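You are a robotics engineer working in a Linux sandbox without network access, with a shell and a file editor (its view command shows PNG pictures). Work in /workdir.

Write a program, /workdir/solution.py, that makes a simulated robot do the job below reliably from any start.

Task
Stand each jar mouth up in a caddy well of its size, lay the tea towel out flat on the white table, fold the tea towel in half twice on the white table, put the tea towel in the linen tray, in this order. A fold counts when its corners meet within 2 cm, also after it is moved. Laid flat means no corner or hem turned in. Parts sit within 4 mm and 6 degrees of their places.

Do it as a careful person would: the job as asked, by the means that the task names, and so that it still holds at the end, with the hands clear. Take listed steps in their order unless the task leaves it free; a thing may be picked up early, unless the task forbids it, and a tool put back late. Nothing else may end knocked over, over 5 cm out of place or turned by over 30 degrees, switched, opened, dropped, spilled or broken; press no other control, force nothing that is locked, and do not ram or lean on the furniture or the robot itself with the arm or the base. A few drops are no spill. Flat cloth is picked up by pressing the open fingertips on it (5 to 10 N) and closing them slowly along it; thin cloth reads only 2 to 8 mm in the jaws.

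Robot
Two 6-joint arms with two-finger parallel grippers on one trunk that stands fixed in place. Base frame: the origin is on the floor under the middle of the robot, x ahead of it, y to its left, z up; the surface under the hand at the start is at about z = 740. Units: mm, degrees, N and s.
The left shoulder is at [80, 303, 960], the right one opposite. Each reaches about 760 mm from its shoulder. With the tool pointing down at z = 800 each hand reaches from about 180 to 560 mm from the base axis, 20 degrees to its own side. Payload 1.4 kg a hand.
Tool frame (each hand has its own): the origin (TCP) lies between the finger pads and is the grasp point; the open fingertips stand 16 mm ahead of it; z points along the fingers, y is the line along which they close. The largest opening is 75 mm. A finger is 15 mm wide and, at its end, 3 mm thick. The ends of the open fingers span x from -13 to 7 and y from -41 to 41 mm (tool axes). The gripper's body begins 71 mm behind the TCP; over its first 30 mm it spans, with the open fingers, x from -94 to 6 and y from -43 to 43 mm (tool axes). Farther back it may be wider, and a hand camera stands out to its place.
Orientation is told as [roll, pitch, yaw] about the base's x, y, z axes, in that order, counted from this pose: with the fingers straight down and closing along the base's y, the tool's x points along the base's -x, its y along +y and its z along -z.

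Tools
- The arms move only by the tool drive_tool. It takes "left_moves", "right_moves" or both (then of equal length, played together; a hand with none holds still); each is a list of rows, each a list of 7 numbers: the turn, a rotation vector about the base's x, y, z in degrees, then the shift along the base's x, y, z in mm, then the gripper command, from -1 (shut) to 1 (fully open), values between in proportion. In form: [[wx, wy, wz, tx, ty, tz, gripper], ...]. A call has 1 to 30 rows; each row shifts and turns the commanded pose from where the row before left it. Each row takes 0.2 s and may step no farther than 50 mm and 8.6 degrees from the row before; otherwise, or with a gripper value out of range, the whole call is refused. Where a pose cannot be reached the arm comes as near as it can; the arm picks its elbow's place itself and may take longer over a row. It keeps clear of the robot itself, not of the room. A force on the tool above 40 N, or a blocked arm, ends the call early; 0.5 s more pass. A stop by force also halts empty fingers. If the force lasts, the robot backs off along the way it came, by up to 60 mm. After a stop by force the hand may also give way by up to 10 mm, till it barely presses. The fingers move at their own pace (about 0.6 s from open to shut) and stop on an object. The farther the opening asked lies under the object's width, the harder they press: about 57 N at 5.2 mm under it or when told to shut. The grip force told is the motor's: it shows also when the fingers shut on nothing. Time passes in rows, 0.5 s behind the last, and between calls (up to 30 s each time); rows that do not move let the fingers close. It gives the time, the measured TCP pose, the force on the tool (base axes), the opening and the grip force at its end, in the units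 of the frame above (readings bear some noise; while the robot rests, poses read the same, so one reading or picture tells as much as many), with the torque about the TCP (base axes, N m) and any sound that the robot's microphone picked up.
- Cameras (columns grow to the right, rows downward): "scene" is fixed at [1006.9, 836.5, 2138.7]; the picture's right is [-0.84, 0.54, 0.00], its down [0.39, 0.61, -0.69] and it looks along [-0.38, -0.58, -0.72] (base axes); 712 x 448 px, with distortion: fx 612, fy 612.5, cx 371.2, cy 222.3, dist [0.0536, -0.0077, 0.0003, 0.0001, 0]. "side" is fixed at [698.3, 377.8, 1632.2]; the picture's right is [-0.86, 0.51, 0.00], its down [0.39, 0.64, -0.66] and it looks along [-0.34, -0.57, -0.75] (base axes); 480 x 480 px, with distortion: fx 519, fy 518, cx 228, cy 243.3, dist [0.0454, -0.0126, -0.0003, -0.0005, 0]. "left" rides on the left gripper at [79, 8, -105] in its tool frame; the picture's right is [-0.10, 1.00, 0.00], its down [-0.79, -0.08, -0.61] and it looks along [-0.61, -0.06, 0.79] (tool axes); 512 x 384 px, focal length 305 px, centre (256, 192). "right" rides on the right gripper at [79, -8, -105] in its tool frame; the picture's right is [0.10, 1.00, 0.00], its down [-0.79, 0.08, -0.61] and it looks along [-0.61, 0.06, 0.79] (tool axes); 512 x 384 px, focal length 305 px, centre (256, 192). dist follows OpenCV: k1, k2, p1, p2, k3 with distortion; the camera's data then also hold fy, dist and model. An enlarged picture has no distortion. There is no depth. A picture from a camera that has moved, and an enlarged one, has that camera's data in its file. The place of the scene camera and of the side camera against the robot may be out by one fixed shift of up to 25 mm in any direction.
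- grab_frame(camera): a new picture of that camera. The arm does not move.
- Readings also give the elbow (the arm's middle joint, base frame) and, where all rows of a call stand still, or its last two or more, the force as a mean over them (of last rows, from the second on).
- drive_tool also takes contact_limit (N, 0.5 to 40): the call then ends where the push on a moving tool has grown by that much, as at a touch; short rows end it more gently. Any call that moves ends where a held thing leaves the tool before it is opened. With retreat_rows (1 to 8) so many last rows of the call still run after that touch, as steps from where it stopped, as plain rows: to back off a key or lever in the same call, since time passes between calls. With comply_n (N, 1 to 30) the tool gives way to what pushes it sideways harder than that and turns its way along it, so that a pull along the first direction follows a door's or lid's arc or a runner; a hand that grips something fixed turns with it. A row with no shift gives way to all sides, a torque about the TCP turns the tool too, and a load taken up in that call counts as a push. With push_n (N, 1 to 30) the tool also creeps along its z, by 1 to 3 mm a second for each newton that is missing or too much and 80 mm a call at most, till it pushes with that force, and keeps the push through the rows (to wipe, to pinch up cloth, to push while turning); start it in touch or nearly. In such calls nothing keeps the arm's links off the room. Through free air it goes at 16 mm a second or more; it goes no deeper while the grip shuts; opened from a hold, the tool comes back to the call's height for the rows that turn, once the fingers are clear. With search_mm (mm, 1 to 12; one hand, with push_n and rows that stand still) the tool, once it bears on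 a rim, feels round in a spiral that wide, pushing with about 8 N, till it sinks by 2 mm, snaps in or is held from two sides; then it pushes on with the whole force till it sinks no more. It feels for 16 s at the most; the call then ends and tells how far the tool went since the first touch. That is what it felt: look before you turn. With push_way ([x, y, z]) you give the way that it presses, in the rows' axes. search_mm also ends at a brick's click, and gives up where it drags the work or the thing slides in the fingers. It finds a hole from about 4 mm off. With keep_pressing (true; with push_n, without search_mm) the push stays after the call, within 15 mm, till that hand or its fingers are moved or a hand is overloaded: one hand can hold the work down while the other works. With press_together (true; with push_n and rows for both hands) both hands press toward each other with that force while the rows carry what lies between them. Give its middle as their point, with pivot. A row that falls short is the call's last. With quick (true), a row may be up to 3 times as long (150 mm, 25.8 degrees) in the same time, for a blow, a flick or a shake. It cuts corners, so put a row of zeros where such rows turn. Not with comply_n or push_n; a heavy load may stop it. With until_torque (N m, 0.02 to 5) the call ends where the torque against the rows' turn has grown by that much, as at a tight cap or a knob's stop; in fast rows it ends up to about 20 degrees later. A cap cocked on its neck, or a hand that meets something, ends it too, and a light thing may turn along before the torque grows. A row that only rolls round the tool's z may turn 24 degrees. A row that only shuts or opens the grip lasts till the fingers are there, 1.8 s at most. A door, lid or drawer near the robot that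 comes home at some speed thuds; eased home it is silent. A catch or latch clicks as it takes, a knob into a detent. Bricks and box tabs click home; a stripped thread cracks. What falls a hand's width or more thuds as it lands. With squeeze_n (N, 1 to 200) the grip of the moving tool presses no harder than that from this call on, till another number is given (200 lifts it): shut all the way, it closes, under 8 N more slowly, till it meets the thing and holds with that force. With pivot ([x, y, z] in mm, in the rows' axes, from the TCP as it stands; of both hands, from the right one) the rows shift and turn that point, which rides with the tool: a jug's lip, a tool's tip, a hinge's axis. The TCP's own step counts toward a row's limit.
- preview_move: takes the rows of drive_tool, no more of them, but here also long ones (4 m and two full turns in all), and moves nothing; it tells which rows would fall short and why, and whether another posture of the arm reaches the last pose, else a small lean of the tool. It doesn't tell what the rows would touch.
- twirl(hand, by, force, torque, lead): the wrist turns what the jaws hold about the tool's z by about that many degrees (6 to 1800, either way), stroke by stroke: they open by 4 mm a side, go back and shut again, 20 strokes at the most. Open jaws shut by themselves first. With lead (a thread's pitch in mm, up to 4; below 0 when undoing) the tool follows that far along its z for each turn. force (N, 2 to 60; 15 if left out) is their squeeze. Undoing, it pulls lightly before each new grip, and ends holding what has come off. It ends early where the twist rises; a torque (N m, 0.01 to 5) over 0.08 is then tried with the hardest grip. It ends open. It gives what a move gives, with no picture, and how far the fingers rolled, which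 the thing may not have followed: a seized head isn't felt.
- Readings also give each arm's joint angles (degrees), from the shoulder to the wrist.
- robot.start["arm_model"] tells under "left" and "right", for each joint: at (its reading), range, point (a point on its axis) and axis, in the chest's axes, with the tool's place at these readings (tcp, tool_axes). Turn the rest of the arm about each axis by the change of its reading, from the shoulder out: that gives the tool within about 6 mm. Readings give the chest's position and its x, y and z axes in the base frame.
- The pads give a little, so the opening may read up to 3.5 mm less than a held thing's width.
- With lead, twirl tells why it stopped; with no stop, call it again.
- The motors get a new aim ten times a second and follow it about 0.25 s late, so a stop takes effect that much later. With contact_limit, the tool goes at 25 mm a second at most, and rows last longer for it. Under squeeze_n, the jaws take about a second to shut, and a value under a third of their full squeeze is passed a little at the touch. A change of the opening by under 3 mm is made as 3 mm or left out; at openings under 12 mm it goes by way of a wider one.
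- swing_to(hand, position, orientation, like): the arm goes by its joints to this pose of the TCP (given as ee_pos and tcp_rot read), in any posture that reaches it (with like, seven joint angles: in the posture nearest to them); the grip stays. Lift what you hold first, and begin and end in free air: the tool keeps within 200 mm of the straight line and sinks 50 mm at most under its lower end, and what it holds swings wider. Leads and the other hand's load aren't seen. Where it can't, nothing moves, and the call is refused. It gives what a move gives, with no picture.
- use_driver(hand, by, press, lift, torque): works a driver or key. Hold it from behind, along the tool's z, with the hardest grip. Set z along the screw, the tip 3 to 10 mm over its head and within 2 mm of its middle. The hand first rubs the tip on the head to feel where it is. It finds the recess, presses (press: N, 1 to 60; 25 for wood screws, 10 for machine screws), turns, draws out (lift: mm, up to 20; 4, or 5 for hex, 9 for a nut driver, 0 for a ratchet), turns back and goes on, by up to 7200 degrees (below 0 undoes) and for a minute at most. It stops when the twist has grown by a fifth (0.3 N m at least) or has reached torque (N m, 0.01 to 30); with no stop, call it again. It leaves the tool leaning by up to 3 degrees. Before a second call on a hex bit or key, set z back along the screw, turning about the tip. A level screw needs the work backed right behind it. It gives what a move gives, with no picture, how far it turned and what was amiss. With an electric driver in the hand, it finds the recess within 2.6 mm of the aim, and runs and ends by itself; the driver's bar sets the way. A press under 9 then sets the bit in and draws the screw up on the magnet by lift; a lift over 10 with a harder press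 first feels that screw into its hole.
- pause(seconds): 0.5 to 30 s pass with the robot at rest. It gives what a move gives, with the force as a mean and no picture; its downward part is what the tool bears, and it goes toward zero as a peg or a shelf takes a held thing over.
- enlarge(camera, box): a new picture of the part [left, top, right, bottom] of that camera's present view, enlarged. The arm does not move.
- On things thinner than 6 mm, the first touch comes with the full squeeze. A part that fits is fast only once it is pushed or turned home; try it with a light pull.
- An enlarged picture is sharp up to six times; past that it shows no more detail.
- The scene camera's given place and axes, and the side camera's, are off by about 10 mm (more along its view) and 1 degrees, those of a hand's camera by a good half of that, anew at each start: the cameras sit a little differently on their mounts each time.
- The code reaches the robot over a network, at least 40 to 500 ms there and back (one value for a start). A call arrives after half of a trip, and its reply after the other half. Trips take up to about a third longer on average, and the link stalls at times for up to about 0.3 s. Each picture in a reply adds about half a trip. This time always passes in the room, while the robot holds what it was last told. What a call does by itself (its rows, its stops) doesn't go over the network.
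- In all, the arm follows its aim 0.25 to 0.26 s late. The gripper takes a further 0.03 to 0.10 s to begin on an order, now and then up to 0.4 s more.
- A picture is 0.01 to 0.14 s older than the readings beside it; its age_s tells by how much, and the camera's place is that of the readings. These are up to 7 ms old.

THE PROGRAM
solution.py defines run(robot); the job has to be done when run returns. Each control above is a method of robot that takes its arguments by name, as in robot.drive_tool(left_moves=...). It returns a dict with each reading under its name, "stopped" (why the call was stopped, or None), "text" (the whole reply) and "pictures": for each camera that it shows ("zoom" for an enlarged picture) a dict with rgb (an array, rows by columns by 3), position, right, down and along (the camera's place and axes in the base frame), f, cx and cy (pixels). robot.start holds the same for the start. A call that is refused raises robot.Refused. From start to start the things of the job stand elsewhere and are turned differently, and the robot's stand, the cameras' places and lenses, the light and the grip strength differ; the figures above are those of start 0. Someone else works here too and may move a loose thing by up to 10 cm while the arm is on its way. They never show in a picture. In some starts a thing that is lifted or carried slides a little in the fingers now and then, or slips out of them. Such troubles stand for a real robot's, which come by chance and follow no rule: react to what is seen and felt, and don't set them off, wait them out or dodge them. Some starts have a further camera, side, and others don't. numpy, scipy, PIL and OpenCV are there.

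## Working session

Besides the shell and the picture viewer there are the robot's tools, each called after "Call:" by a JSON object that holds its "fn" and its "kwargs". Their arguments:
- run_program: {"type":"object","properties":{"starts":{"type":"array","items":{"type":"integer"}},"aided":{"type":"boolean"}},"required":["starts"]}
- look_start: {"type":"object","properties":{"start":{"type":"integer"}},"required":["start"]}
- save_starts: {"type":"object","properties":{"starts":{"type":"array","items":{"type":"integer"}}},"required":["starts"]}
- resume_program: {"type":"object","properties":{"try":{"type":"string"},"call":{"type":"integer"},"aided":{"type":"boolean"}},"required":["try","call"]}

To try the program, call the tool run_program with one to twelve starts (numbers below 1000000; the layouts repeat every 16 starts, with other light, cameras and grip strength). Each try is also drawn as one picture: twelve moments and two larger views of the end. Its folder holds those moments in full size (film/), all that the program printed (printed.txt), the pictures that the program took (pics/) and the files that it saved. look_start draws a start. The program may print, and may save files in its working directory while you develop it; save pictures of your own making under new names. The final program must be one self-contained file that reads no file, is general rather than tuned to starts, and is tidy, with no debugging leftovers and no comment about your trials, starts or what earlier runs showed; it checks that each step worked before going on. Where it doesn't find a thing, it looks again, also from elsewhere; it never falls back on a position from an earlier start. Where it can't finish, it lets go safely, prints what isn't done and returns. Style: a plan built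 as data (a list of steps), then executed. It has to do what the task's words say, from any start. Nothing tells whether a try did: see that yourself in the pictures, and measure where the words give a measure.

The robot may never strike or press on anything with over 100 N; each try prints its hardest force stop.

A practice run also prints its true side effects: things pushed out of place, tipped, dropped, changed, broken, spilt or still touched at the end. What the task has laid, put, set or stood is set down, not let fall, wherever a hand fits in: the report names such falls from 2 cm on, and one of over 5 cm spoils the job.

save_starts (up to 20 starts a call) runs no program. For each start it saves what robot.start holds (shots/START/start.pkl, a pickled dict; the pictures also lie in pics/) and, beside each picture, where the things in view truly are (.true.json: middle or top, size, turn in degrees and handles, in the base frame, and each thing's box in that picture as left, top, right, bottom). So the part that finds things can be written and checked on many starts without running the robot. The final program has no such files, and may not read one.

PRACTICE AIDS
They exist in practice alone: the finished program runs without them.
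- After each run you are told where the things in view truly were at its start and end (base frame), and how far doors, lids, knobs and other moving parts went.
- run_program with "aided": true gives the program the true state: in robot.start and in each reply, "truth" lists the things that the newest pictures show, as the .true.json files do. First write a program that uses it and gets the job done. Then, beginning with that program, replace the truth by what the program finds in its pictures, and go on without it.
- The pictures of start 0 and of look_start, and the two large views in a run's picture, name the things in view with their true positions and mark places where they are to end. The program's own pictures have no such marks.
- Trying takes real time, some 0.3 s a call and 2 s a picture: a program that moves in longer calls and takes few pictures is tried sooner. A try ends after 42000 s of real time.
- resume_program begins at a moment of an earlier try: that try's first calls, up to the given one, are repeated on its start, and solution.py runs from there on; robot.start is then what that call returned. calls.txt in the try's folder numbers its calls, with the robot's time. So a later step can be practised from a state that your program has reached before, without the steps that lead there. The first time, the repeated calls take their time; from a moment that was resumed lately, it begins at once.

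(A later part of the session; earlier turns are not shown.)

```bash
cd /workdir; cat > /tmp/e.py <<'E'
import sys; sys.path.insert(0,'/workdir/dev'); from ed import *
F='74_towel_steps.py'
between(F,'def doublings(','def slides(','''def doublings(station, towel, closed_side):
    """Ways to fold the halved towel again by its middle line. The hook comes from the robot's side, its camera behind."""
    options, pale = [], towel.pale_way()
    for ends, along, size in middle_lines(towel.corners):
        order, across = np.argsort(ends @ closed_side), left_of(along)
        edge, inward, away = ends[order[0]], unit(ends[order[1]] - ends[order[0]]), across * np.sign(across[0])
        mark = Patch(at_height(edge - 4 * CHECK * away, CLOTH_Z + 3), np.array([away, inward]), pale, (4 * CHECK, 26))
        grips = ends + np.outer(np.array([18, 42])[order] * [1, -1], along) + DOUBLING_ROLL * across
        for option in lays(station, grips, [across] * 2, along, size, CREASE_PINCH, size[0] - 38):
            pinch = replace(option.pulls[order[1]], mark=replace(mark, spot=(4 * CHECK, 140)))
            hook = replace(hook_pull(option.pulls[order[0]], pinch), mark=mark, flips=(np.pi * (away @ left_of(inward) > 0),))
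            options.append(Option(option.cost, [hook, pinch, hooking_pulls(hook, pinch.arm)], Doubling))
    return options


''')
E
python3 /tmp/e.py; python3 build.py; cd dev; sed -i 's/opts\[:12\]/opts[:3]/; s/sorted(out)\[:3\]/sorted(out)[:1]/' t52.py;  OMP_NUM_THREADS=1 python3 t52.py "[(470,-150),(470,-75),(470,0),(470,75),(470,150),(530,0),(430,100),(430,200)]" "[240,255,270,285,300]"
```

```text
2979 lines
[553.7 414.7  -0.3] [ 448.9 -353.2    0. ]
((470, -150, 240), 26.2, 4, [])
((470, -150, 255), 19.4, 3, [])
((470, -150, 270), 15.3, 3, [])
((470, -150, 285), 14.0, 3, [])
((470, -150, 300), 15.4, 3, [])
((470, -75, 240), 20.9, 9, ['21+19+11 r corner-1 cam+1 peeled trails way-8'])
((470, -75, 255), 14.9, 6, [])
((470, -75, 270), 12.0, 7, ['12+25+10 r corner-1 cam+1 peeled trails way2'])
((470, -75, 285), 12.1, 3, [])
((470, -75, 300), 15.3, 3, [])
((470, 0, 240), 17.9, 9, ['18+14+5 r corner-1 cam+1 peeled trails way2'])
((470, 0, 255), 13.2, 9, ['13+12+5 r corner-1 cam+1 peeled trails way2'])
((470, 0, 270), 11.5, 7, ['12+8+5 r corner-1 cam+1 peeled trails way2'])
((470, 0, 285), 12.8, 7, ['13+5+6 r corner-1 cam+1 peeled trails way2'])
((470, 0, 300), 17.3, 7, ['17+15+8 r corner-1 cam+1 peeled trails way2'])
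((470, 75, 240), 15.6, 8, ['16+14+5 r corner-1 cam+1 peeled trails way2'])
((470, 75, 255), 12.2, 9, ['12+11+5 r corner-1 cam+1 peeled trails way2'])
((470, 75, 270), 11.7, 7, ['12+8+5 r corner-1 cam+1 peeled trails way2'])
((470, 75, 285), 14.3, 7, ['14+4+6 r corner-1 cam+1 peeled trails way2'])
((470, 75, 300), 20.0, 7, ['20+10+8 r corner-1 cam+1 peeled trails way2'])
((470, 150, 240), 14.2, 7, ['15+13+5 r corner-1 cam+1 peeled trails way-8'])
((470, 150, 255), 12.0, 9, ['12+11+5 r corner-1 cam+1 peeled trails way2'])
((470, 150, 270), 12.8, 9, ['13+11+5 r corner-1 cam+1 peeled trails way2'])
((470, 150, 285), 16.6, 7, ['17+7+6 r corner-1 cam+1 peeled trails way2'])
((470, 150, 300), 23.8, 7, ['24+10+8 r corner-1 cam+1 peeled trails way2'])
((530, 0, 240), 18.4, 9, [])
((530, 0, 255), 13.7, 7, ['14+7+7 r corner-1 cam+1 peeled trails way2'])
((530, 0, 270), 12.0, 7, ['12+7+6 r corner-1 cam+1 peeled trails way2'])
((530, 0, 285), 13.4, 7, ['13+10+8 r corner-1 cam+1 peeled trails way2'])
((530, 0, 300), 17.9, 8, ['18+37+10 r corner-1 cam+1 peeled trails way2'])
((430, 100, 240), 14.8, 9, ['15+25+5 r corner-1 cam+1 peeled trails way2'])
((430, 100, 255), 11.8, 6, [])
((430, 100, 270), 11.9, 8, ['12+14+5 r corner-1 cam+1 peeled trails way2'])
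((430, 100, 285), 14.9, 6, ['15+4+5 r corner-1 cam+1 peeled trails way2'])
((430, 100, 300), 21.1, 6, ['21+8+7 r corner-1 cam+1 peeled trails way2'])
((430, 200, 240), 13.8, 8, ['14+25+5 r corner-1 cam+1 peeled trails way-8'])
((430, 200, 255), 12.0, 5, [])
((430, 200, 270), 13.7, 8, ['14+14+5 r corner-1 cam+1 peeled trails way2'])
((430, 200, 285), 18.6, 6, ['19+7+5 r corner-1 cam+1 peeled trails way2'])
((430, 200, 300), 26.7, 7, ['27+8+8 r corner-1 cam+1 peeled trails way2'])
```

```bash
cd /workdir; mv dev/kit4.py dev/kit5.py dev/kit.py dev/kit2.py dev/old/; cp dev/kit3.py dev/old/kit3_a.py
sed -i "s/('harness','jr','tw','kit','kit2','kit3','kit4','kit5')/('harness','jr','kit3')/" build.py
cat > dev/kit3.py <<'E'
def towel_truth(st,robot):
    t=robot.known['tea towel']; f=truth_map(st,robot)
    return np.array([f(c) for c in t['own_corners']])
def draw_towel(st,tw,name,true=None,haul=None):
    g=Grid(tw.middle,280,1.25); im=np.dstack([g.merge(tw.views,CLOTH_Z,lambda c:c[...,k]) for k in (2,1,0)])
    im=np.ascontiguousarray(np.clip(im*1.1,0,255).astype(np.uint8)); P=lambda p:tuple(g.to_cells(p).round().astype(int).tolist())
    for p in tw.outline: cv2.circle(im,P(p),0,(0,255,255),1)
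    for a,b,al in [(h.start,h.end,h.alignment) for h in tw.hems()]:
        cv2.line(im,P(a),P(b),(0,200,0) if al>.4 else (0,0,255),1); cv2.putText(im,'%.0f %.2f'%(norm(b-a),al),P((a+b)/2-left_of(unit(b-a))*25-[40,0,0]),0,.45,(0,0,0),1)
    if true is not None:
        for k,c in enumerate(true): cv2.circle(im,P(c),3,(255,0,255),-1); cv2.putText(im,'%d:%.0f'%(k,c[2]-740),P(c),0,.45,(255,0,255),1)
    if haul:
        for p in haul.pulls.values(): u=heading(p.outward[0])*p.kind.opening/2; s=p.track[0]+p.kind.lead*heading(p.outward[0]); cv2.line(im,P(s-u),P(s+u),(0,100,255),3); cv2.line(im,P(p.track[0]),P(p.track[-1]),(0,100,255),1)
    cv2.putText(im,name[:-4],(3,14),0,.5,(0,0,220),1); cv2.imwrite(name,im)
def kind_name(k): return next((n for n,v in globals().items() if isinstance(v,Pinch) and (v.opening,v.lead,v.drop)==(k.opening,k.lead,k.drop)),'?').replace('_PINCH','')
def show_haul(h):
    return '%s %s c%.1f gap%.0f turn%.0f '%(type(h).__name__,kind_name(h.pulls[h.arms[0]].kind),h.cost,min(h.mutual_gap,999),h.turn/DEG)+' '.join('%s %s>%s'%(p.arm.name[0],p.track[0,:2].astype(int),p.track[-1,:2].astype(int)) for p in h.pulls.values())
def restore(robot,path):
    import types
    m=types.ModuleType('sol'); sys.modules['sol']=m; m.__dict__.update({k:v for k,v in globals().items() if isinstance(v,type)})
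    st,known=pickle.load(open(path,'rb')); st.rig.robot=robot; robot.known={**known,**robot.known}; return st
def take_over(robot,path):
    st=restore(robot,path)
    for a in st.arms: a.take(robot.start); a.opening=a.width; st.rig.resync(a)
    return st
FILM=[]
def film(st,around,cams,label='',name='film1.png',cols=5):
    for c in cams:
        v=st.look(st.cameras[c.strip('!')]) if c.endswith('!') else st.look(st.cameras[c],around) if c in st.cameras else None
        im=np.zeros((234,312,3),np.uint8)
        if v:
            x=v.rgb[0:255,86:426] if c.endswith('!') else v.rgb; k=min(312/x.shape[1],234/x.shape[0]); x=cv2.resize(x,None,fx=k,fy=k,interpolation=cv2.INTER_AREA)[:234,:312]; im[:x.shape[0],:x.shape[1]]=x[...,::-1]
        cv2.putText(im,f'{label} {c}',(3,14),0,.5,(0,0,220),1); FILM.append(im)
    r=FILM+[0*FILM[0]]*(-len(FILM)%cols); cv2.imwrite(name,np.vstack([np.hstack(r[i:i+cols]) for i in range(0,len(r),cols)]))
def local(c,way): return ((c-c.mean(0))@np.array([way,left_of(way),UP]).T).round().astype(int).tolist()
def gaps(c):
    d=norm(c[:,None]-c); return [int(round(d[i,j])) for i,j in ((0,1),(3,2),(0,3),(1,2),(0,2),(1,3))]
def state(st):
    if not SPY.truth: return ()
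    c=towel_truth(st,SPY); return (c-[0,0,740]).round().astype(int).tolist(),gaps(c)
def grips(h): return [(a.name[0],a.width,round(a.grip_force)) for a in h.arms]
def variant():
    n=int(open('/tmp/variant').read()); open('/tmp/variant','w').write(str(n+1)); say('VARIANT',n); return n
def watch_work(st,filming=True):
    """logging around the real code"""
    def seen(tw,*a,**k):
        tw.tag='t%03d'%SPY.n; c=towel_truth(st,SPY) if SPY.truth else None; draw_towel(st,tw,tw.tag+'.png',c); st.last_towel=tw
        r=tw.tag,'area %.2f seen %.2f rag %.0f'%(tw.area/TOWEL_AREA,tw.share_seen,tw.raggedness),'sides',side_lengths(tw.corners).round()
        if SPY.truth: r+=('true',gaps(c),(c[:,2]-740).round(),'err',norm(tw.corners[:,None,:2]-c[:,:2]).min(0).round(),SPY.known['tea towel'].get('lies_open'))
        save(st,tw.tag); return r
    trace('see_towel',seen)
    def sight(h,arm):
        mark=h.pulls[arm].mark
        if not mark: return 0*UP
        m,s=mark.locate(st.look(st.cameras[arm.name])); t=''
        if SPY.truth: c=towel_truth(st,SPY); t=((c[np.argsort(norm(c-mark.corner))[:2]]-mark.corner)@mark.hems.T).round().tolist()
        say('sight',arm.name,round(float(m),2),(mark.hems@s).round(1),'true corners',t); return s*(m>.6)
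    Haul.sight=sight
    def shot(h,label,cams):
        if filming and not isinstance(h,Slide): film(st,surroundings(at_height(np.mean([p.track[-1] for p in h.pulls.values()],0),TABLE_Z),190),cams,label)
    miss=lambda h,arms,k:[(a.tip-a.tip_at(h.posture(a,k))).round().astype(int).tolist() for a in arms]
    trace('pinch',lambda r,h,arms:(shot(h,'shut',[arms[0].name+'!']),miss(h,arms,1),grips(h),*state(st))[1:],Haul)
    trace('gather',lambda r,h,arms,k:...,Haul)
    trace('carry',lambda r,h:(miss(h,h.arms,-2),grips(h),*state(st)),Haul)
    def wrap_run(C):
        old=C.run
        def run(h,towel):
            say('HAUL',show_haul(h))
            if getattr(towel,'tag',0) and C is not Hooking: draw_towel(st,towel,towel.tag+'.png',towel_truth(st,SPY) if SPY.truth else None,h)
            try: old(h,towel)
            except Trouble as e: say('haul TROUBLE',e); raise
            shot(h,'free',[h.arms[0].name+'!'] if C is Hooking else ['scene'])
            if SPY.truth:
                way=unit(at_height(h.pulls[h.arms[-1]].sweep,0.)+1e-6); c=towel_truth(st,SPY); say('done',*state(st),grips(h) if C is Hooking else '',('local',local(c,way)) if np.ptp(c,axis=0).max()<80 else '')
        C.run=run
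    for C in (Haul,Slide,Hooking,Doubling): wrap_run(C)
    trace('send',lambda r,*a,**k:r and r[:150] or ...,Rig)
def lenient():
    FLAT.least=(285,365); FLAT.raggedness=20; HALVED.least,HALVED.most,HALVED.raggedness=(170,285),(215,335),25
    QUARTERED.least,QUARTERED.most,QUARTERED.raggedness=(110,140),(200,240),40
E
cat > dev/x_r.py <<'E'
def experiment(robot):
    st=take_over(robot,'/workdir/runs/026_start1/t325.pk'); watch_work(st); lenient()
    tw=see_towel(st,np.array([[450.,0]])+square_steps(150,50)[:,:2]); h=best_haul(st,doublings(st,tw,np.array([0,1.,0])),1)
    old=Haul.stretch
    def stretch(h,a,b):
        old(h,a,b); say('top',round(norm(h.arms[0].tip-h.arms[1].tip)),*state(st)); film(st,surroundings(at_height((h.arms[0].tip+h.arms[1].tip)/2,TABLE_Z),100,170),['scene','side'],'top')
    Haul.stretch=stretch
    h.run(tw); st.park(); c=towel_truth(st,SPY); film(st,surroundings(c.mean(0)+[75,90,0],125),['scene','side'],'free'); film(st,surroundings(c.mean(0),45),['scene'],'end')
E
grep -n "def square_steps" -A4 src/*.py; python3 build.py x_r.py; python3 dev/fake.py 1 runs/026_start1/t325.pk 2>&1 | tail -20
```

```text
src/42_jars_see.py:88:def square_steps(reach, step):
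src/42_jars_see.py-89-    steps = np.arange(-round(reach / step), round(reach / step) + 1) * step
src/42_jars_see.py-90-    return at_height(np.stack(np.meshgrid(steps, steps), axis=-1).reshape(-1, 2), 0.0)
src/42_jars_see.py-91-
src/42_jars_see.py-92-
3130 lines
```

Call:
{"fn": "resume_program", "kwargs": {"try": "053_start1", "call": 377, "aided": true}}

```text
start 1: the program ran to its end; ended at 917 s after 62 calls; force stops 0; side effects: none; picture: runs/070_start1/film.png
truly, at the start (base frame, mm): jar caddy middle [563.0, 397.0, 757.0], turned -108.0 degrees; small washed jar middle [315.0, 358.0, 773.0], turned 122.0 degrees; small washed jar middle [332.0, 94.0, 773.0], turned -70.0 degrees; large washed jar middle [498.0, 188.0, 787.0], turned 0.0 degrees; large washed jar middle [415.0, 139.0, 787.0], turned -31.0 degrees; tea towel middle [500.0, -30.0, 761.0], its own corners [[495.0, -18.0, 745.0], [471.0, -165.0, 755.0], [515.0, -67.0, 799.0], [549.0, 115.0, 741.0]], 24% lying open; white table top [542.0, -35.0, 740.0], turned 90.0 degrees; tray top [442.0, -355.0, 744.0], turned -90.0 degrees; linen tray middle [442.0, -355.0, 752.0], turned -90.0 degrees
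truly, at the end (base frame, mm): jar caddy middle [559.0, 400.0, 757.0], turned -108.0 degrees; small washed jar middle [512.0, 415.0, 783.0], turned 52.0 degrees; small washed jar middle [453.0, 433.0, 783.0], turned -5.0 degrees; large washed jar middle [581.0, 392.0, 797.0], turned 5.0 degrees; large washed jar middle [655.0, 369.0, 797.0], turned -1.0 degrees; tea towel middle [489.0, -17.0, 744.0], its own corners [[416.0, -115.0, 741.0], [415.0, -114.0, 743.0], [467.0, -131.0, 744.0], [454.0, -130.0, 741.0]], 28% lying open; white table top [542.0, -35.0, 740.0], turned 90.0 degrees; tray top [442.0, -355.0, 744.0], turned -90.0 degrees; linen tray middle [442.0, -355.0, 752.0], turned -90.0 degrees
```

```bash
cd /workdir; dev/r2.sh 1
```

```text
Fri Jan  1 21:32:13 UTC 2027
runs/070_start1/
HAUL Doubling HOOK c11.5 gap63 turn2 r [449 -72]>[564 -83] l [436 56]>[544 71]
sight right 0.89 [-4. -6] true corners [[4.0 6.0] [5.0 13.0]]
HAUL Hooking HOOK c6.1 gap26 turn55 r [ 369 -150]>[449 -72] l [304 -52]>[308 -68]
sight left 0.98 [2. 4] true corners [[4.0 6.0] [5.0 13.0]]
pinch [[-1 20 9]] [r 45.6 0 l 3.9 11] [[298 -61 10] [296 -61 26] [606 -81 6] [610 -73 1]] [16 10 312 311 308 314]
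done [[302 -112 1] [297 -114 1] [599 -84 5] [603 -76 1]] [5 10 303 303 298 308] [r 1.6 60 l 64.4 0] 
sight left 0.91 [-12. -6] true corners [[1.0 -8.0] [6.0 -7.0]]
pinch [[-6 4 14]] [r 1.6 60 l 3.1 60] [[298 -107 1] [294 -110 2] [594 -56 5] [597 -49 1]] [5 9 305 305 301 309]
top 149 [[254 -103 54] [248 -101 52] [286 -114 62] [284 -109 53]] [7 10 31 42 35 37]
carry [[-2 1 -3] [2 -2 5]] [r 1.6 60 l 3.1 60] [[420 -108 1] [420 -106 3] [473 -122 4] [459 -120 2]] [3 14 41 56 55 42]
done [[420 -107 1] [419 -106 3] [471 -122 4] [458 -121 1]] [2 13 41 55 54 42] local [[-17 16 -1] [-17 18 1] [22 -20 2] [11 -14 -1]]
```

View /workdir/view/a.png

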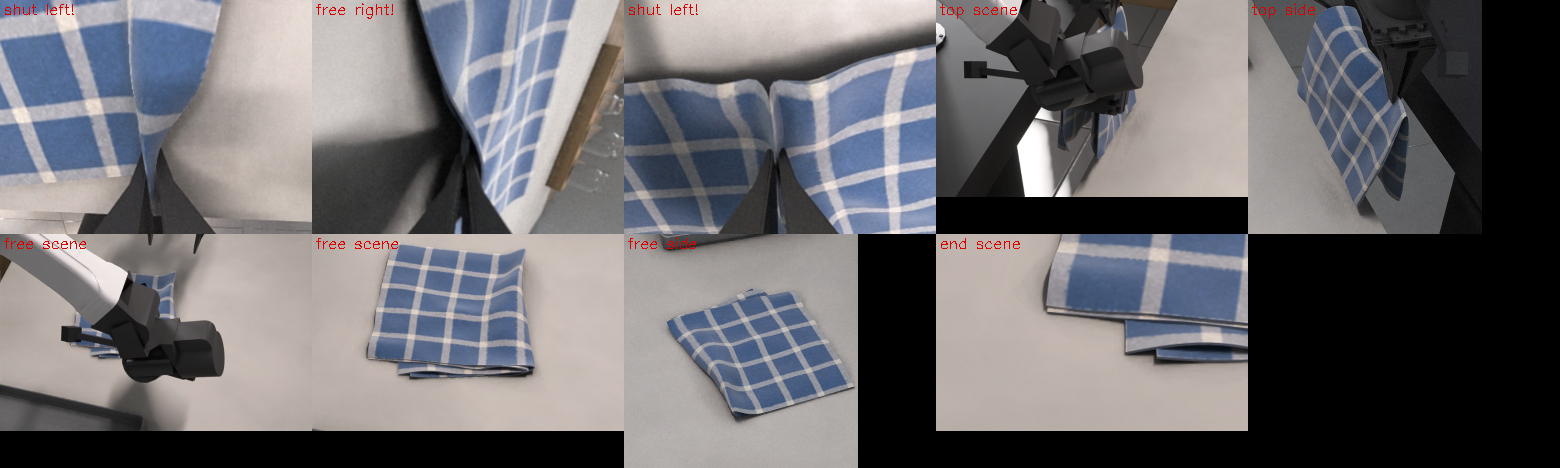

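```bash
cd /workdir/dev; python3 t41.py 070_start1 10 70 | cut -c1-200
```

```text
10 [155.9 437.2 286.1] c-0.1 [0 1 2] 13.7 0.1| [448.3 -73.1  93.5] c48.2 [0 0 0] 45.6 0.0| [ 295  -99    1  294 -107    1  603  -91    5  607  -83    1] 
12 [155.8 437.2 285.9] c-0.1 [2 1 2] 13.7 0.1| [ 366.4 -156.7  124.9] c48.5 [ 3 -1 -1] 45.6 0.1| [ 295  -99    1  294 -107    1  603  -91    5  607  -83    1] 
13 [346.4 -47.   93.8] c-1.5 [-2  4  1] 64.0 0.2| [ 365.9 -157.   125.1] c48.5 [ 2  1 -1] 45.6 0.1| [ 295  -99    1  294 -107    1  603  -91    5  607  -83    1] 
14 [307.5 -85.5  70.6] c-3.0 [-2  4  0] 64.0 0.1| [ 365.9 -157.   125.1] c48.5 [ 2 -1 -2] 45.6 0.0| [ 295  -99    1  294 -107    1  603  -91    5  607  -83    1] 
18 [308.7 -79.8  18.7] c-3.4 [0 0 1] 64.0 0.1| [ 365.4 -157.1  125.4] c48.5 [2 0 0] 45.6 0.0| [ 295  -99    1  294 -107    1  603  -91    5  607  -83    1] 
19 [307. -80.  -1.] c-3.3 [ 0 -1 12] 64.0 0.0| [ 365.4 -157.   125.5] c48.5 [3 0 0] 45.6 0.1| [ 295  -99    1  294 -108    1  603  -91    5  607  -83    1] 
20 [306.6 -65.8  -2.1] c-2.2 [-1 -4 12] 17.9 0.1| [ 365.3 -157.1  125.6] c48.5 [ 2 -1  0] 45.6 0.0| [295 -79   1 294 -81   5 603 -91   5 607 -83   1] 
21 [306.8 -64.9  -2.2] c-2.3 [ 0 -4 11] 17.6 0.1| [ 365.3 -157.1  125.6] c48.5 [ 2  0 -1] 45.6 0.1| [295 -77   1 294 -80   5 603 -91   5 607 -83   1] 
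22 [307.8 -60.9  -2.1] c-2.6 [-1 -3 11] 4.3 14.2| [ 365.1 -157.2  125.8] c48.5 [ 2 -1 -1] 45.6 0.0| [296 -69   2 294 -69  18 603 -91   6 607 -83   1] 
23 [308.4 -61.1   8.6] c-2.9 [ 0  0 -2] 3.9 11.0| [ 365.  -157.2  125.8] c48.5 [ 3 -1 -1] 45.6 0.1| [295 -68  10 293 -68  26 602 -92   6 606 -84   1] 
25 [315.5 -67.1  55.5] c-3.6 [-2  4  0] 3.9 10.8| [ 365.7 -151.2   29.1] c39.1 [ 2 -1 -1] 45.6 0.0| [303 -78  58 301 -79  73 599 -92   6 603 -83   1] 
26 [315.7 -67.3  55.5] c-3.6 [-2  4  0] 3.9 10.7| [ 364.5 -148.3   30.4] c39.0 [ 0  0 -2] 45.6 0.0| [303 -78  58 301 -79  73 599 -92   6 603 -83   1] 
27 [315.7 -67.3  55.5] c-3.6 [-1  3  0] 3.9 10.6| [ 363.9 -148.2   30.2] c39.0 [-3  0  1] 45.6 0.1| [303 -78  58 301 -79  73 599 -92   6 603 -83   1] 
28 [315.8 -67.4  55.5] c-3.6 [-2  2  0] 3.9 11.3| [ 366.3 -148.7   31.4] c39.0 [-3  1  1] 45.6 0.0| [303 -78  58 301 -79  73 599 -92   6 603 -83   1] 
29 [315.1 -67.8  44. ] c-3.3 [0 0 2] 3.9 10.9| [445.5 -81.7  25.5] c48.4 [-3  1  2] 45.6 0.0| [301 -75  45 297 -76  60 595 -94   6 599 -86   1] 
30 [315.  -67.6  43.6] c-3.3 [0 0 1] 3.9 10.9| [445.5 -81.7  25.8] c48.5 [-4  2  1] 45.6 0.0| [301 -75  45 297 -76  60 595 -94   6 599 -86   1] 
31 [314.9 -67.6  43.5] c-3.3 [0 1 1] 3.9 11.1| [447.1 -81.2  26.9] c48.5 [-1  0  1] 45.6 0.1| [301 -75  45 297 -76  59 595 -94   6 599 -86   1] 
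32 [314.7 -67.7  42.9] c-3.4 [0 0 1] 3.9 11.0| [443.8 -86.4  14.3] c48.4 [-3  0  1] 3.9 0.1| [300 -75  44 296 -75  59 595 -94   5 599 -86   1] 
33 [314.6 -67.6  42.8] c-3.4 [0 1 2] 3.9 10.7| [445.  -86.   15.1] c48.5 [-3  2  2] 1.6 60.2| [300 -75  44 296 -75  59 595 -94   5 599 -86   1] 
34 [309.7 -63.6  21.1] c-3.3 [-2  4  1] 3.9 10.7| [445.1 -86.1  15.1] c48.5 [-3  1  1] 1.6 60.2| [296 -71  24 294 -71  39 595 -94   5 599 -86   1] 
35 [309.6 -63.6  21.2] c-3.4 [-1  1  2] 64.4 0.0| [445.2 -86.1  15.1] c48.5 [-3  1  2] 1.6 59.8| [300 -94  13 296 -98  24 595 -94   5 599 -86   1] 
36 [300.1 -63.5  98.3] c-3.9 [-1 -1 -1] 64.4 0.1| [445.4 -86.2  15.1] c48.5 [-3  0  1] 1.6 60.0| [ 298 -119    1  293 -121    1  595  -94    5  599  -86    1] 
38 [434.6  58.5  66.6] c-0.7 [ 0 -1  1] 72.5 0.0| [445.5 -86.3  15. ] c48.5 [-3  0  2] 1.6 59.8| [ 298 -119    1  293 -121    1  595  -94    5  599  -86    1] 
40 [424.8  51.4  20.7] c-0.2 [0 2 1] 72.5 0.2| [445.5 -86.2  14.9] c48.5 [-3  0  1] 1.6 60.3| [ 298 -119    1  293 -121    1  595  -94    5  599  -86    1] 
41 [423.8  51.   -2.3] c-0.4 [ 2  0 13] 72.2 0.1| [445.6 -86.3  14.9] c48.5 [-2  0  2] 1.6 59.8| [ 298 -119    1  293 -121    1  595  -94    5  599  -86    1] 
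42 [422.   50.3  -2.6] c-0.8 [-1  0 14] 36.3 0.0| [445.7 -86.3  14.8] c48.5 [-1  0  1] 1.6 59.5| [ 294 -114    1  290 -117    2  597  -75    5  599  -67    1] 
43 [419.2  51.9   0.6] c-1.5 [-1  0 -2] 36.7 0.1| [445.7 -86.4  14.8] c48.5 [-3  0  1] 1.6 60.3| [ 294 -114    1  290 -117    2  597  -75    6  600  -67    1] 
44 [421.4  51.2   6.2] c-1.2 [ 0  1 -2] 36.7 0.1| [445.8 -86.4  14.8] c48.5 [-1  0  1] 1.6 60.3| [ 294 -114    1  290 -117    2  597  -75    6  600  -67    1] 
45 [421.   51.4   7. ] c-1.3 [0 0 0] 3.1 60.0| [445.8 -86.4  14.7] c48.5 [-2  0  2] 1.6 59.9| [ 294 -114    1  290 -117    2  593  -68    5  596  -61    1] 
46 [418.6  53.   13.6] c-1.6 [-1  1 -2] 3.1 60.2| [445.8 -86.4  14.7] c48.5 [-1  0  1] 1.6 60.0| [ 294 -114    1  290 -117    2  591  -66    5  594  -59    1] 
48 [250.2  54.6 161. ] c-0.6 [ 2 -2  0] 3.1 59.8| [262.1 -71.7 189.1] c48.7 [ 2 -1 -1] 1.6 60.0| [ 208 -109   65  202 -106   63  277 -119   67  269 -114   57] 
49 [252.7  62.4 161.5] c0.1 [ 1 -4  1] 3.1 59.9| [260.3 -84.6 187.1] c48.4 [ 0  2 -2] 1.6 60.5| [ 250 -109   54  244 -107   52  282 -121   62  280 -116   53] 
52 [536.2  61.4  14.8] c0.4 [-2  0  2] 3.1 60.1| [562.3 -81.4  11.6] c48.4 [ 4  0 -2] 1.6 60.4| [ 416 -116    1  416 -114    3  469 -131    4  455 -129    2] 
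53 [536.2  61.5  14.7] c0.4 [-2  1  1] 3.1 60.0| [562.  -80.9  11. ] c48.4 [ 1 -1 -1] 13.7 0.1| [ 416 -116    1  417 -114    3  468 -131    4  455 -129    1] 
54 [536.3  61.7  14.5] c0.4 [-3  0  2] 3.1 59.9| [ 563.2 -128.3   86.3] c48.3 [ 6 -1 -2] 13.7 0.0| [ 416 -116    1  415 -114    3  467 -131    4  454 -130    1] 
55 [536.9  61.9  11.8] c0.4 [-5  1  0] 72.2 0.0| [ 563.1 -128.3   86.6] c48.4 [ 5 -1 -2] 13.7 0.0| [ 416 -115    1  415 -114    3  467 -131    4  454 -130    1] 
56 [542.6  71.1  87.6] c-1.0 [-1  0 -1] 72.2 0.1| [ 563.1 -128.4   86.9] c48.4 [ 5 -1 -2] 13.7 0.1| [ 416 -115    1  415 -114    3  467 -131    4  454 -130    1] 
58 [157.4 436.7 286.8] c-0.1 [2 1 2] 72.2 0.0| [ 562.8 -128.7   87.4] c48.4 [ 4  0 -1] 13.7 0.1| [ 416 -115    1  415 -114    3  467 -131    4  454 -130    1] 
59 [157.1 436.5 286.5] c-0.1 [0 1 1] 72.2 0.0| [ 156.4 -437.8  288.8] c-0.2 [2 0 1] 13.7 0.1| [ 416 -115    1  415 -114    3  467 -131    4  454 -130    1] 
```

```bash
cd /workdir; cat src/30_view.py | sed -n 1,100p; sed -n 46,92p src/10_arm.py; sed -n 154,170p src/10_arm.py; cat dev/t41.py dev/lg.py
```

```text
# ---------------------------------------------------------------------------------------- pictures

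def picture_pose(picture):
    left, _, right = np.linalg.svd(np.array([picture[k] for k in ("right", "down", "along")]).T)
    return np.array(picture["position"], float), left @ right


def sample(image, pixels, outside=np.nan):
    """The image's values at pixel positions, which are given in an array of any shape."""
    shape = pixels.shape[:-1]
    grid = np.clip(pixels, -1e4, 1e4).astype(np.float32).reshape(-1, shape[-1], 2)
    values = cv2.remap(image, grid, None, cv2.INTER_LINEAR, borderValue=(outside,) * 4)
    return values.reshape(shape + image.shape[2:])


def blur(image, sigma):
    return cv2.GaussianBlur(image.astype(np.float32), (0, 0), sigma)


def disc(radius):
    size = 2 * max(int(round(radius)), 1) + 1
    return cv2.getStructuringElement(cv2.MORPH_ELLIPSE, (size, size))


class Camera:
    """A camera that is fixed in the room or, with `arm`, rides on a hand."""

    def __init__(self, name, picture, arm=None):
        self.name, self.arm = name, arm
        self.given_pose = picture_pose(picture)
        self.focal, self.centre = picture["f"], np.array([picture["cx"], picture["cy"]])
        self.size = np.array(picture["rgb"].shape[1::-1])
        self.error = np.zeros(6)

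    def pose(self, read=None, sense=None):
        if self.arm:
            joints = self.arm.joints if read is None else self.arm.to_true(read, sense)
            return self.arm.camera(joints)
        position, axes = self.given_pose
        return position + axes @ self.error[:3], axes @ from_rotvec(self.error[3:])

    def pixels(self, points, pose):
        """Where points show in the whole picture, from one camera pose or from many."""
        position, axes = pose
        local = (points - position[..., None, :]) @ axes
        return self.centre + self.focal * local[..., :2] / np.maximum(local[..., 2:], 1.0)

    def clear_of_fingers(self, points, pose, margin=15):
        """Which points a hand's camera shows past its own fingers."""
        column, row = np.moveaxis(self.pixels(points, pose), -1, 0)
        beside = abs(column - self.centre[0])
        lowest = 150 + np.where(beside < 55, 120, np.maximum(beside - 110, 0))
        return (beside < self.centre[0] - margin) & (row > margin) & (row < lowest)


class View:
    """An undistorted picture with the pose of its camera and the places of the arms in it."""

    def __init__(self, camera, picture, arms):
        self.camera, self.rgb = camera, np.asarray(picture["rgb"], np.uint8)
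        self.focal, self.centre = picture["f"], np.array([picture["cx"], picture["cy"]]) - 0.5
        self.size = np.array(self.rgb.shape[1::-1])
        self.filled = np.ones(self.rgb.shape[:2], np.uint8)
        if picture.get("dist") is not None:
            ideal = np.array([[self.focal, 0, self.centre[0]], [0, self.focal, self.centre[1]], UP])
            lens = ideal.copy()
            lens[1, 1] = picture["fy"]
            self.rgb, self.filled = (cv2.undistort(image, lens, np.array(picture["dist"], float), None, ideal)
                                     for image in (self.rgb, self.filled))
        self.postures = [(arm, arm.read, arm.sense, arm.width) for arm in arms]
        self.posture = ()
        if camera.arm:
            (position, axes), (place, mount) = picture_pose(picture), CAMERA_MOUNT[camera.name]
            tool = axes @ mount.T
            self.posture = (camera.arm.inverse(position - tool @ place, tool), camera.arm.sense)
        self.refresh()

    def refresh(self):
        """Takes over the latest calibration."""
        self.position, self.axes = self.camera.pose(*self.posture)
        return self

    def depth(self, points):
        return (points - self.position) @ self.axes[:, 2]

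    def scale(self, point):
        """Pixels to the mm at a point."""
        return self.focal / max(self.depth(point), 1.0)

    def project(self, points):
        local = (points - self.position) @ self.axes
        return self.centre + self.focal * local[..., :2] / np.maximum(local[..., 2:], 1e-2)

    def shows(self, point):
        return self.depth(point) > 40 and (abs(2 * self.project(point) - self.size) < self.size).all()

    def rays(self, pixels):
        return at_height((np.asarray(pixels, float) - self.centre) / self.focal, 1.0) @ self.axes.T

    def on_plane(self, pixels, z):
    def __init__(self, name, reading):
        self.name = name
        self.side = 1 if name == "left" else -1
        self.base = np.array([60.0, 300.0 * self.side, 960.0])
        self.offset = np.zeros(6)
        self.mount_error = np.zeros(6)
        self.sense = np.zeros(6)
        self.friction = np.ones(6)
        self.take(reading)
        self.aim = self.read.copy()
        self.opening = self.width

    def take(self, reading):
        position = np.array(reading[self.name + "_ee_pos"], float)
        turn = Rotation.from_euler("xyz", reading[self.name + "_tcp_rot"], degrees=True)
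        self.read = self.inverse(position, turn.as_matrix() @ attitude(0, 0))
        self.angles = list(reading[self.name + "_joint angles"])
        self.width = reading[self.name + "_width"]
        self.grip_force = reading[self.name + "_grip_force"]
        self.force = np.array(reading[self.name + "_ft_force"], float)

    @property
    def joints(self):
        return self.to_true(self.read, self.sense)

    @property
    def pose(self):
        return self.forward(self.joints)

    @property
    def tip(self):
        return self.tip_at(self.joints)

    def tip_at(self, q):
        position, tool = self.forward(q)
        return position + tool @ FINGERTIP

    def to_true(self, read, sense):
        return read + self.offset + SAG_PER_LOAD * self.gravity_load(read) - GEAR_PLAY * sense

    def to_read(self, joints, sense):
        return joints - self.offset - SAG_PER_LOAD * self.gravity_load(joints) + GEAR_PLAY * sense

    def dead_band(self, joints):
        """How far each joint trails its command while it moves."""
        return self.friction * (FRICTION_LAG + FRICTION_PER_LOAD * abs(self.gravity_load(joints)))

        return np.vstack([np.cross(axes, point - points).T, axes.T])

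    def gravity_load(self, q):
        """The torque of the arm's own weight on each joint, in N m."""
        points, axes, _, tool = self.chain(q)
        middles = (points[..., 1:4, :] + points[..., 2:5, :]) / 2
        links = [(middles[..., 0, :], 1.5, 2), (middles[..., 1, :], 1.0, 3),
                 (middles[..., 2, :], 0.8, 4), (points[..., 4, :] + 70 * tool[..., 2], 0.8, 6)]
        load = np.zeros(np.shape(q))
        for middle, mass, carriers in links:
            moment = np.cross(middle[..., None, :] - points, -9.81e-3 * mass * UP)
            load[..., :carriers] += (moment * axes).sum(axis=-1)[..., :carriers]
        return load

    def camera_in_tool(self):
        place, axes = CAMERA_MOUNT[self.name]
        return place + self.mount_error[:3], from_rotvec(self.mount_error[3:]) @ axes
"""tips call by call"""
import sys; from lg import *
import sol; from sol import *
sys.modules['__main__'].__dict__.update({k:v for k,v in sol.__dict__.items() if isinstance(v,type)})
import lg
run,a,b=sys.argv[1],int(sys.argv[2]),int(sys.argv[3])
L=lg.load(run,False)
class Rb: start=L[0][2]
st=pickle.load(open('/workdir/runs/026_start1/t325.pk','rb')) if len(sys.argv)<5 else pickle.load(open(sys.argv[4],'rb'))
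st=st[0]
for i,(n,k,r) in enumerate(L):
    if 'left_ee_pos' not in r: continue
    for m in st.arms:
        old=m.read; m.take(r); m.sense=np.where(abs(m.read-old)>0.002,np.sign(m.read-old),m.sense)
    if a<=i<=b:
        t=[t for t in r.get('truth',[]) if t['name']=='tea towel']
        print(i,*[f"{(m.tip-[0,0,740]).round(1)} c{m.pose[1][2,1]/DEG:.1f} {m.force.round().astype(int)} {m.width} {m.grip_force}|" for m in st.arms],(np.array(t[0]['own_corners'])-[0,0,740]).astype(int).ravel() if t else '',r['stopped'] or '')
import pickle,cv2,numpy as np,glob,sys
sys.path.insert(0,'/workdir/dev')
np.set_printoptions(precision=2,suppress=True,linewidth=200)
def load(run,decode=True):
    out=[]
    with open(f'/workdir/runs/{run}/log.pk','rb') as f:
        while True:
            try: n,k,r=pickle.load(f)
            except EOFError: break
            if decode:
                for p in r['pictures'].values(): p['rgb']=cv2.imdecode(p['rgb'],1)
            out.append((n,k,r))
    return out
def state(run):
    import sol
    S=pickle.load(open(f'/workdir/runs/{run}/state.pk','rb'))
    for vs in S[1:]:
        for v in vs:
            if not hasattr(v,'filled'): v.filled=(v.rgb.max(2)>0).astype(np.uint8) if not v.camera.arm else np.ones(v.rgb.shape[:2],np.uint8)
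            v.refresh()
    return S
def to_mine(st,n):
    """rigid map truth->my frame from the caddy"""
    import truth,sol
    c=truth.things(n%16)[0]; T=sol.Landmark.caddy([*c['centre'][:2],np.radians(c['yaw']+90)])
    a=sol.bearing(st.room.caddy.middle)-sol.bearing(T.middle); R=sol.turn_about(2,a); d=st.room.caddy.middle-R@T.middle
    return lambda p:R@np.array(p,float)+d, a
ALL=[0,1,2,3,4,5,6,8,10,11,13,15]
def logviews(run,st):
    """all pictures of a run as Views under st's calibration"""
    import sol
    out={}
    for i,(n,k,r) in enumerate(load(run)):
        if 'left_ee_pos' in r:
            for a in st.arms:
                old=a.read; a.take(r); a.sense=np.where(abs(a.read-old)>0.002,np.sign(a.read-old),a.sense)
        if n in('grab_frame','enlarge'): out[i]=sol.View(st.cameras[k['camera']],list(r['pictures'].values())[0],st.arms); out[i].truth=r.get('truth')
    return out
```

```bash
cd /workdir; wc -l src/*.py
```

```text
   106 src/00_head.py
   195 src/10_arm.py
   144 src/20_rig.py
   144 src/30_view.py
   250 src/35_calib.py
   148 src/40_find.py
   145 src/42_jars_see.py
    99 src/43_close.py
    80 src/45_room.py
   160 src/50_station.py
   173 src/55_survey.py
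   119 src/60_jar_plan.py
   252 src/62_jar_move.py
   221 src/70_towel_see.py
   359 src/72_towel_haul.py
   342 src/74_towel_steps.py
    41 src/80_plan.py
  2978 total
```

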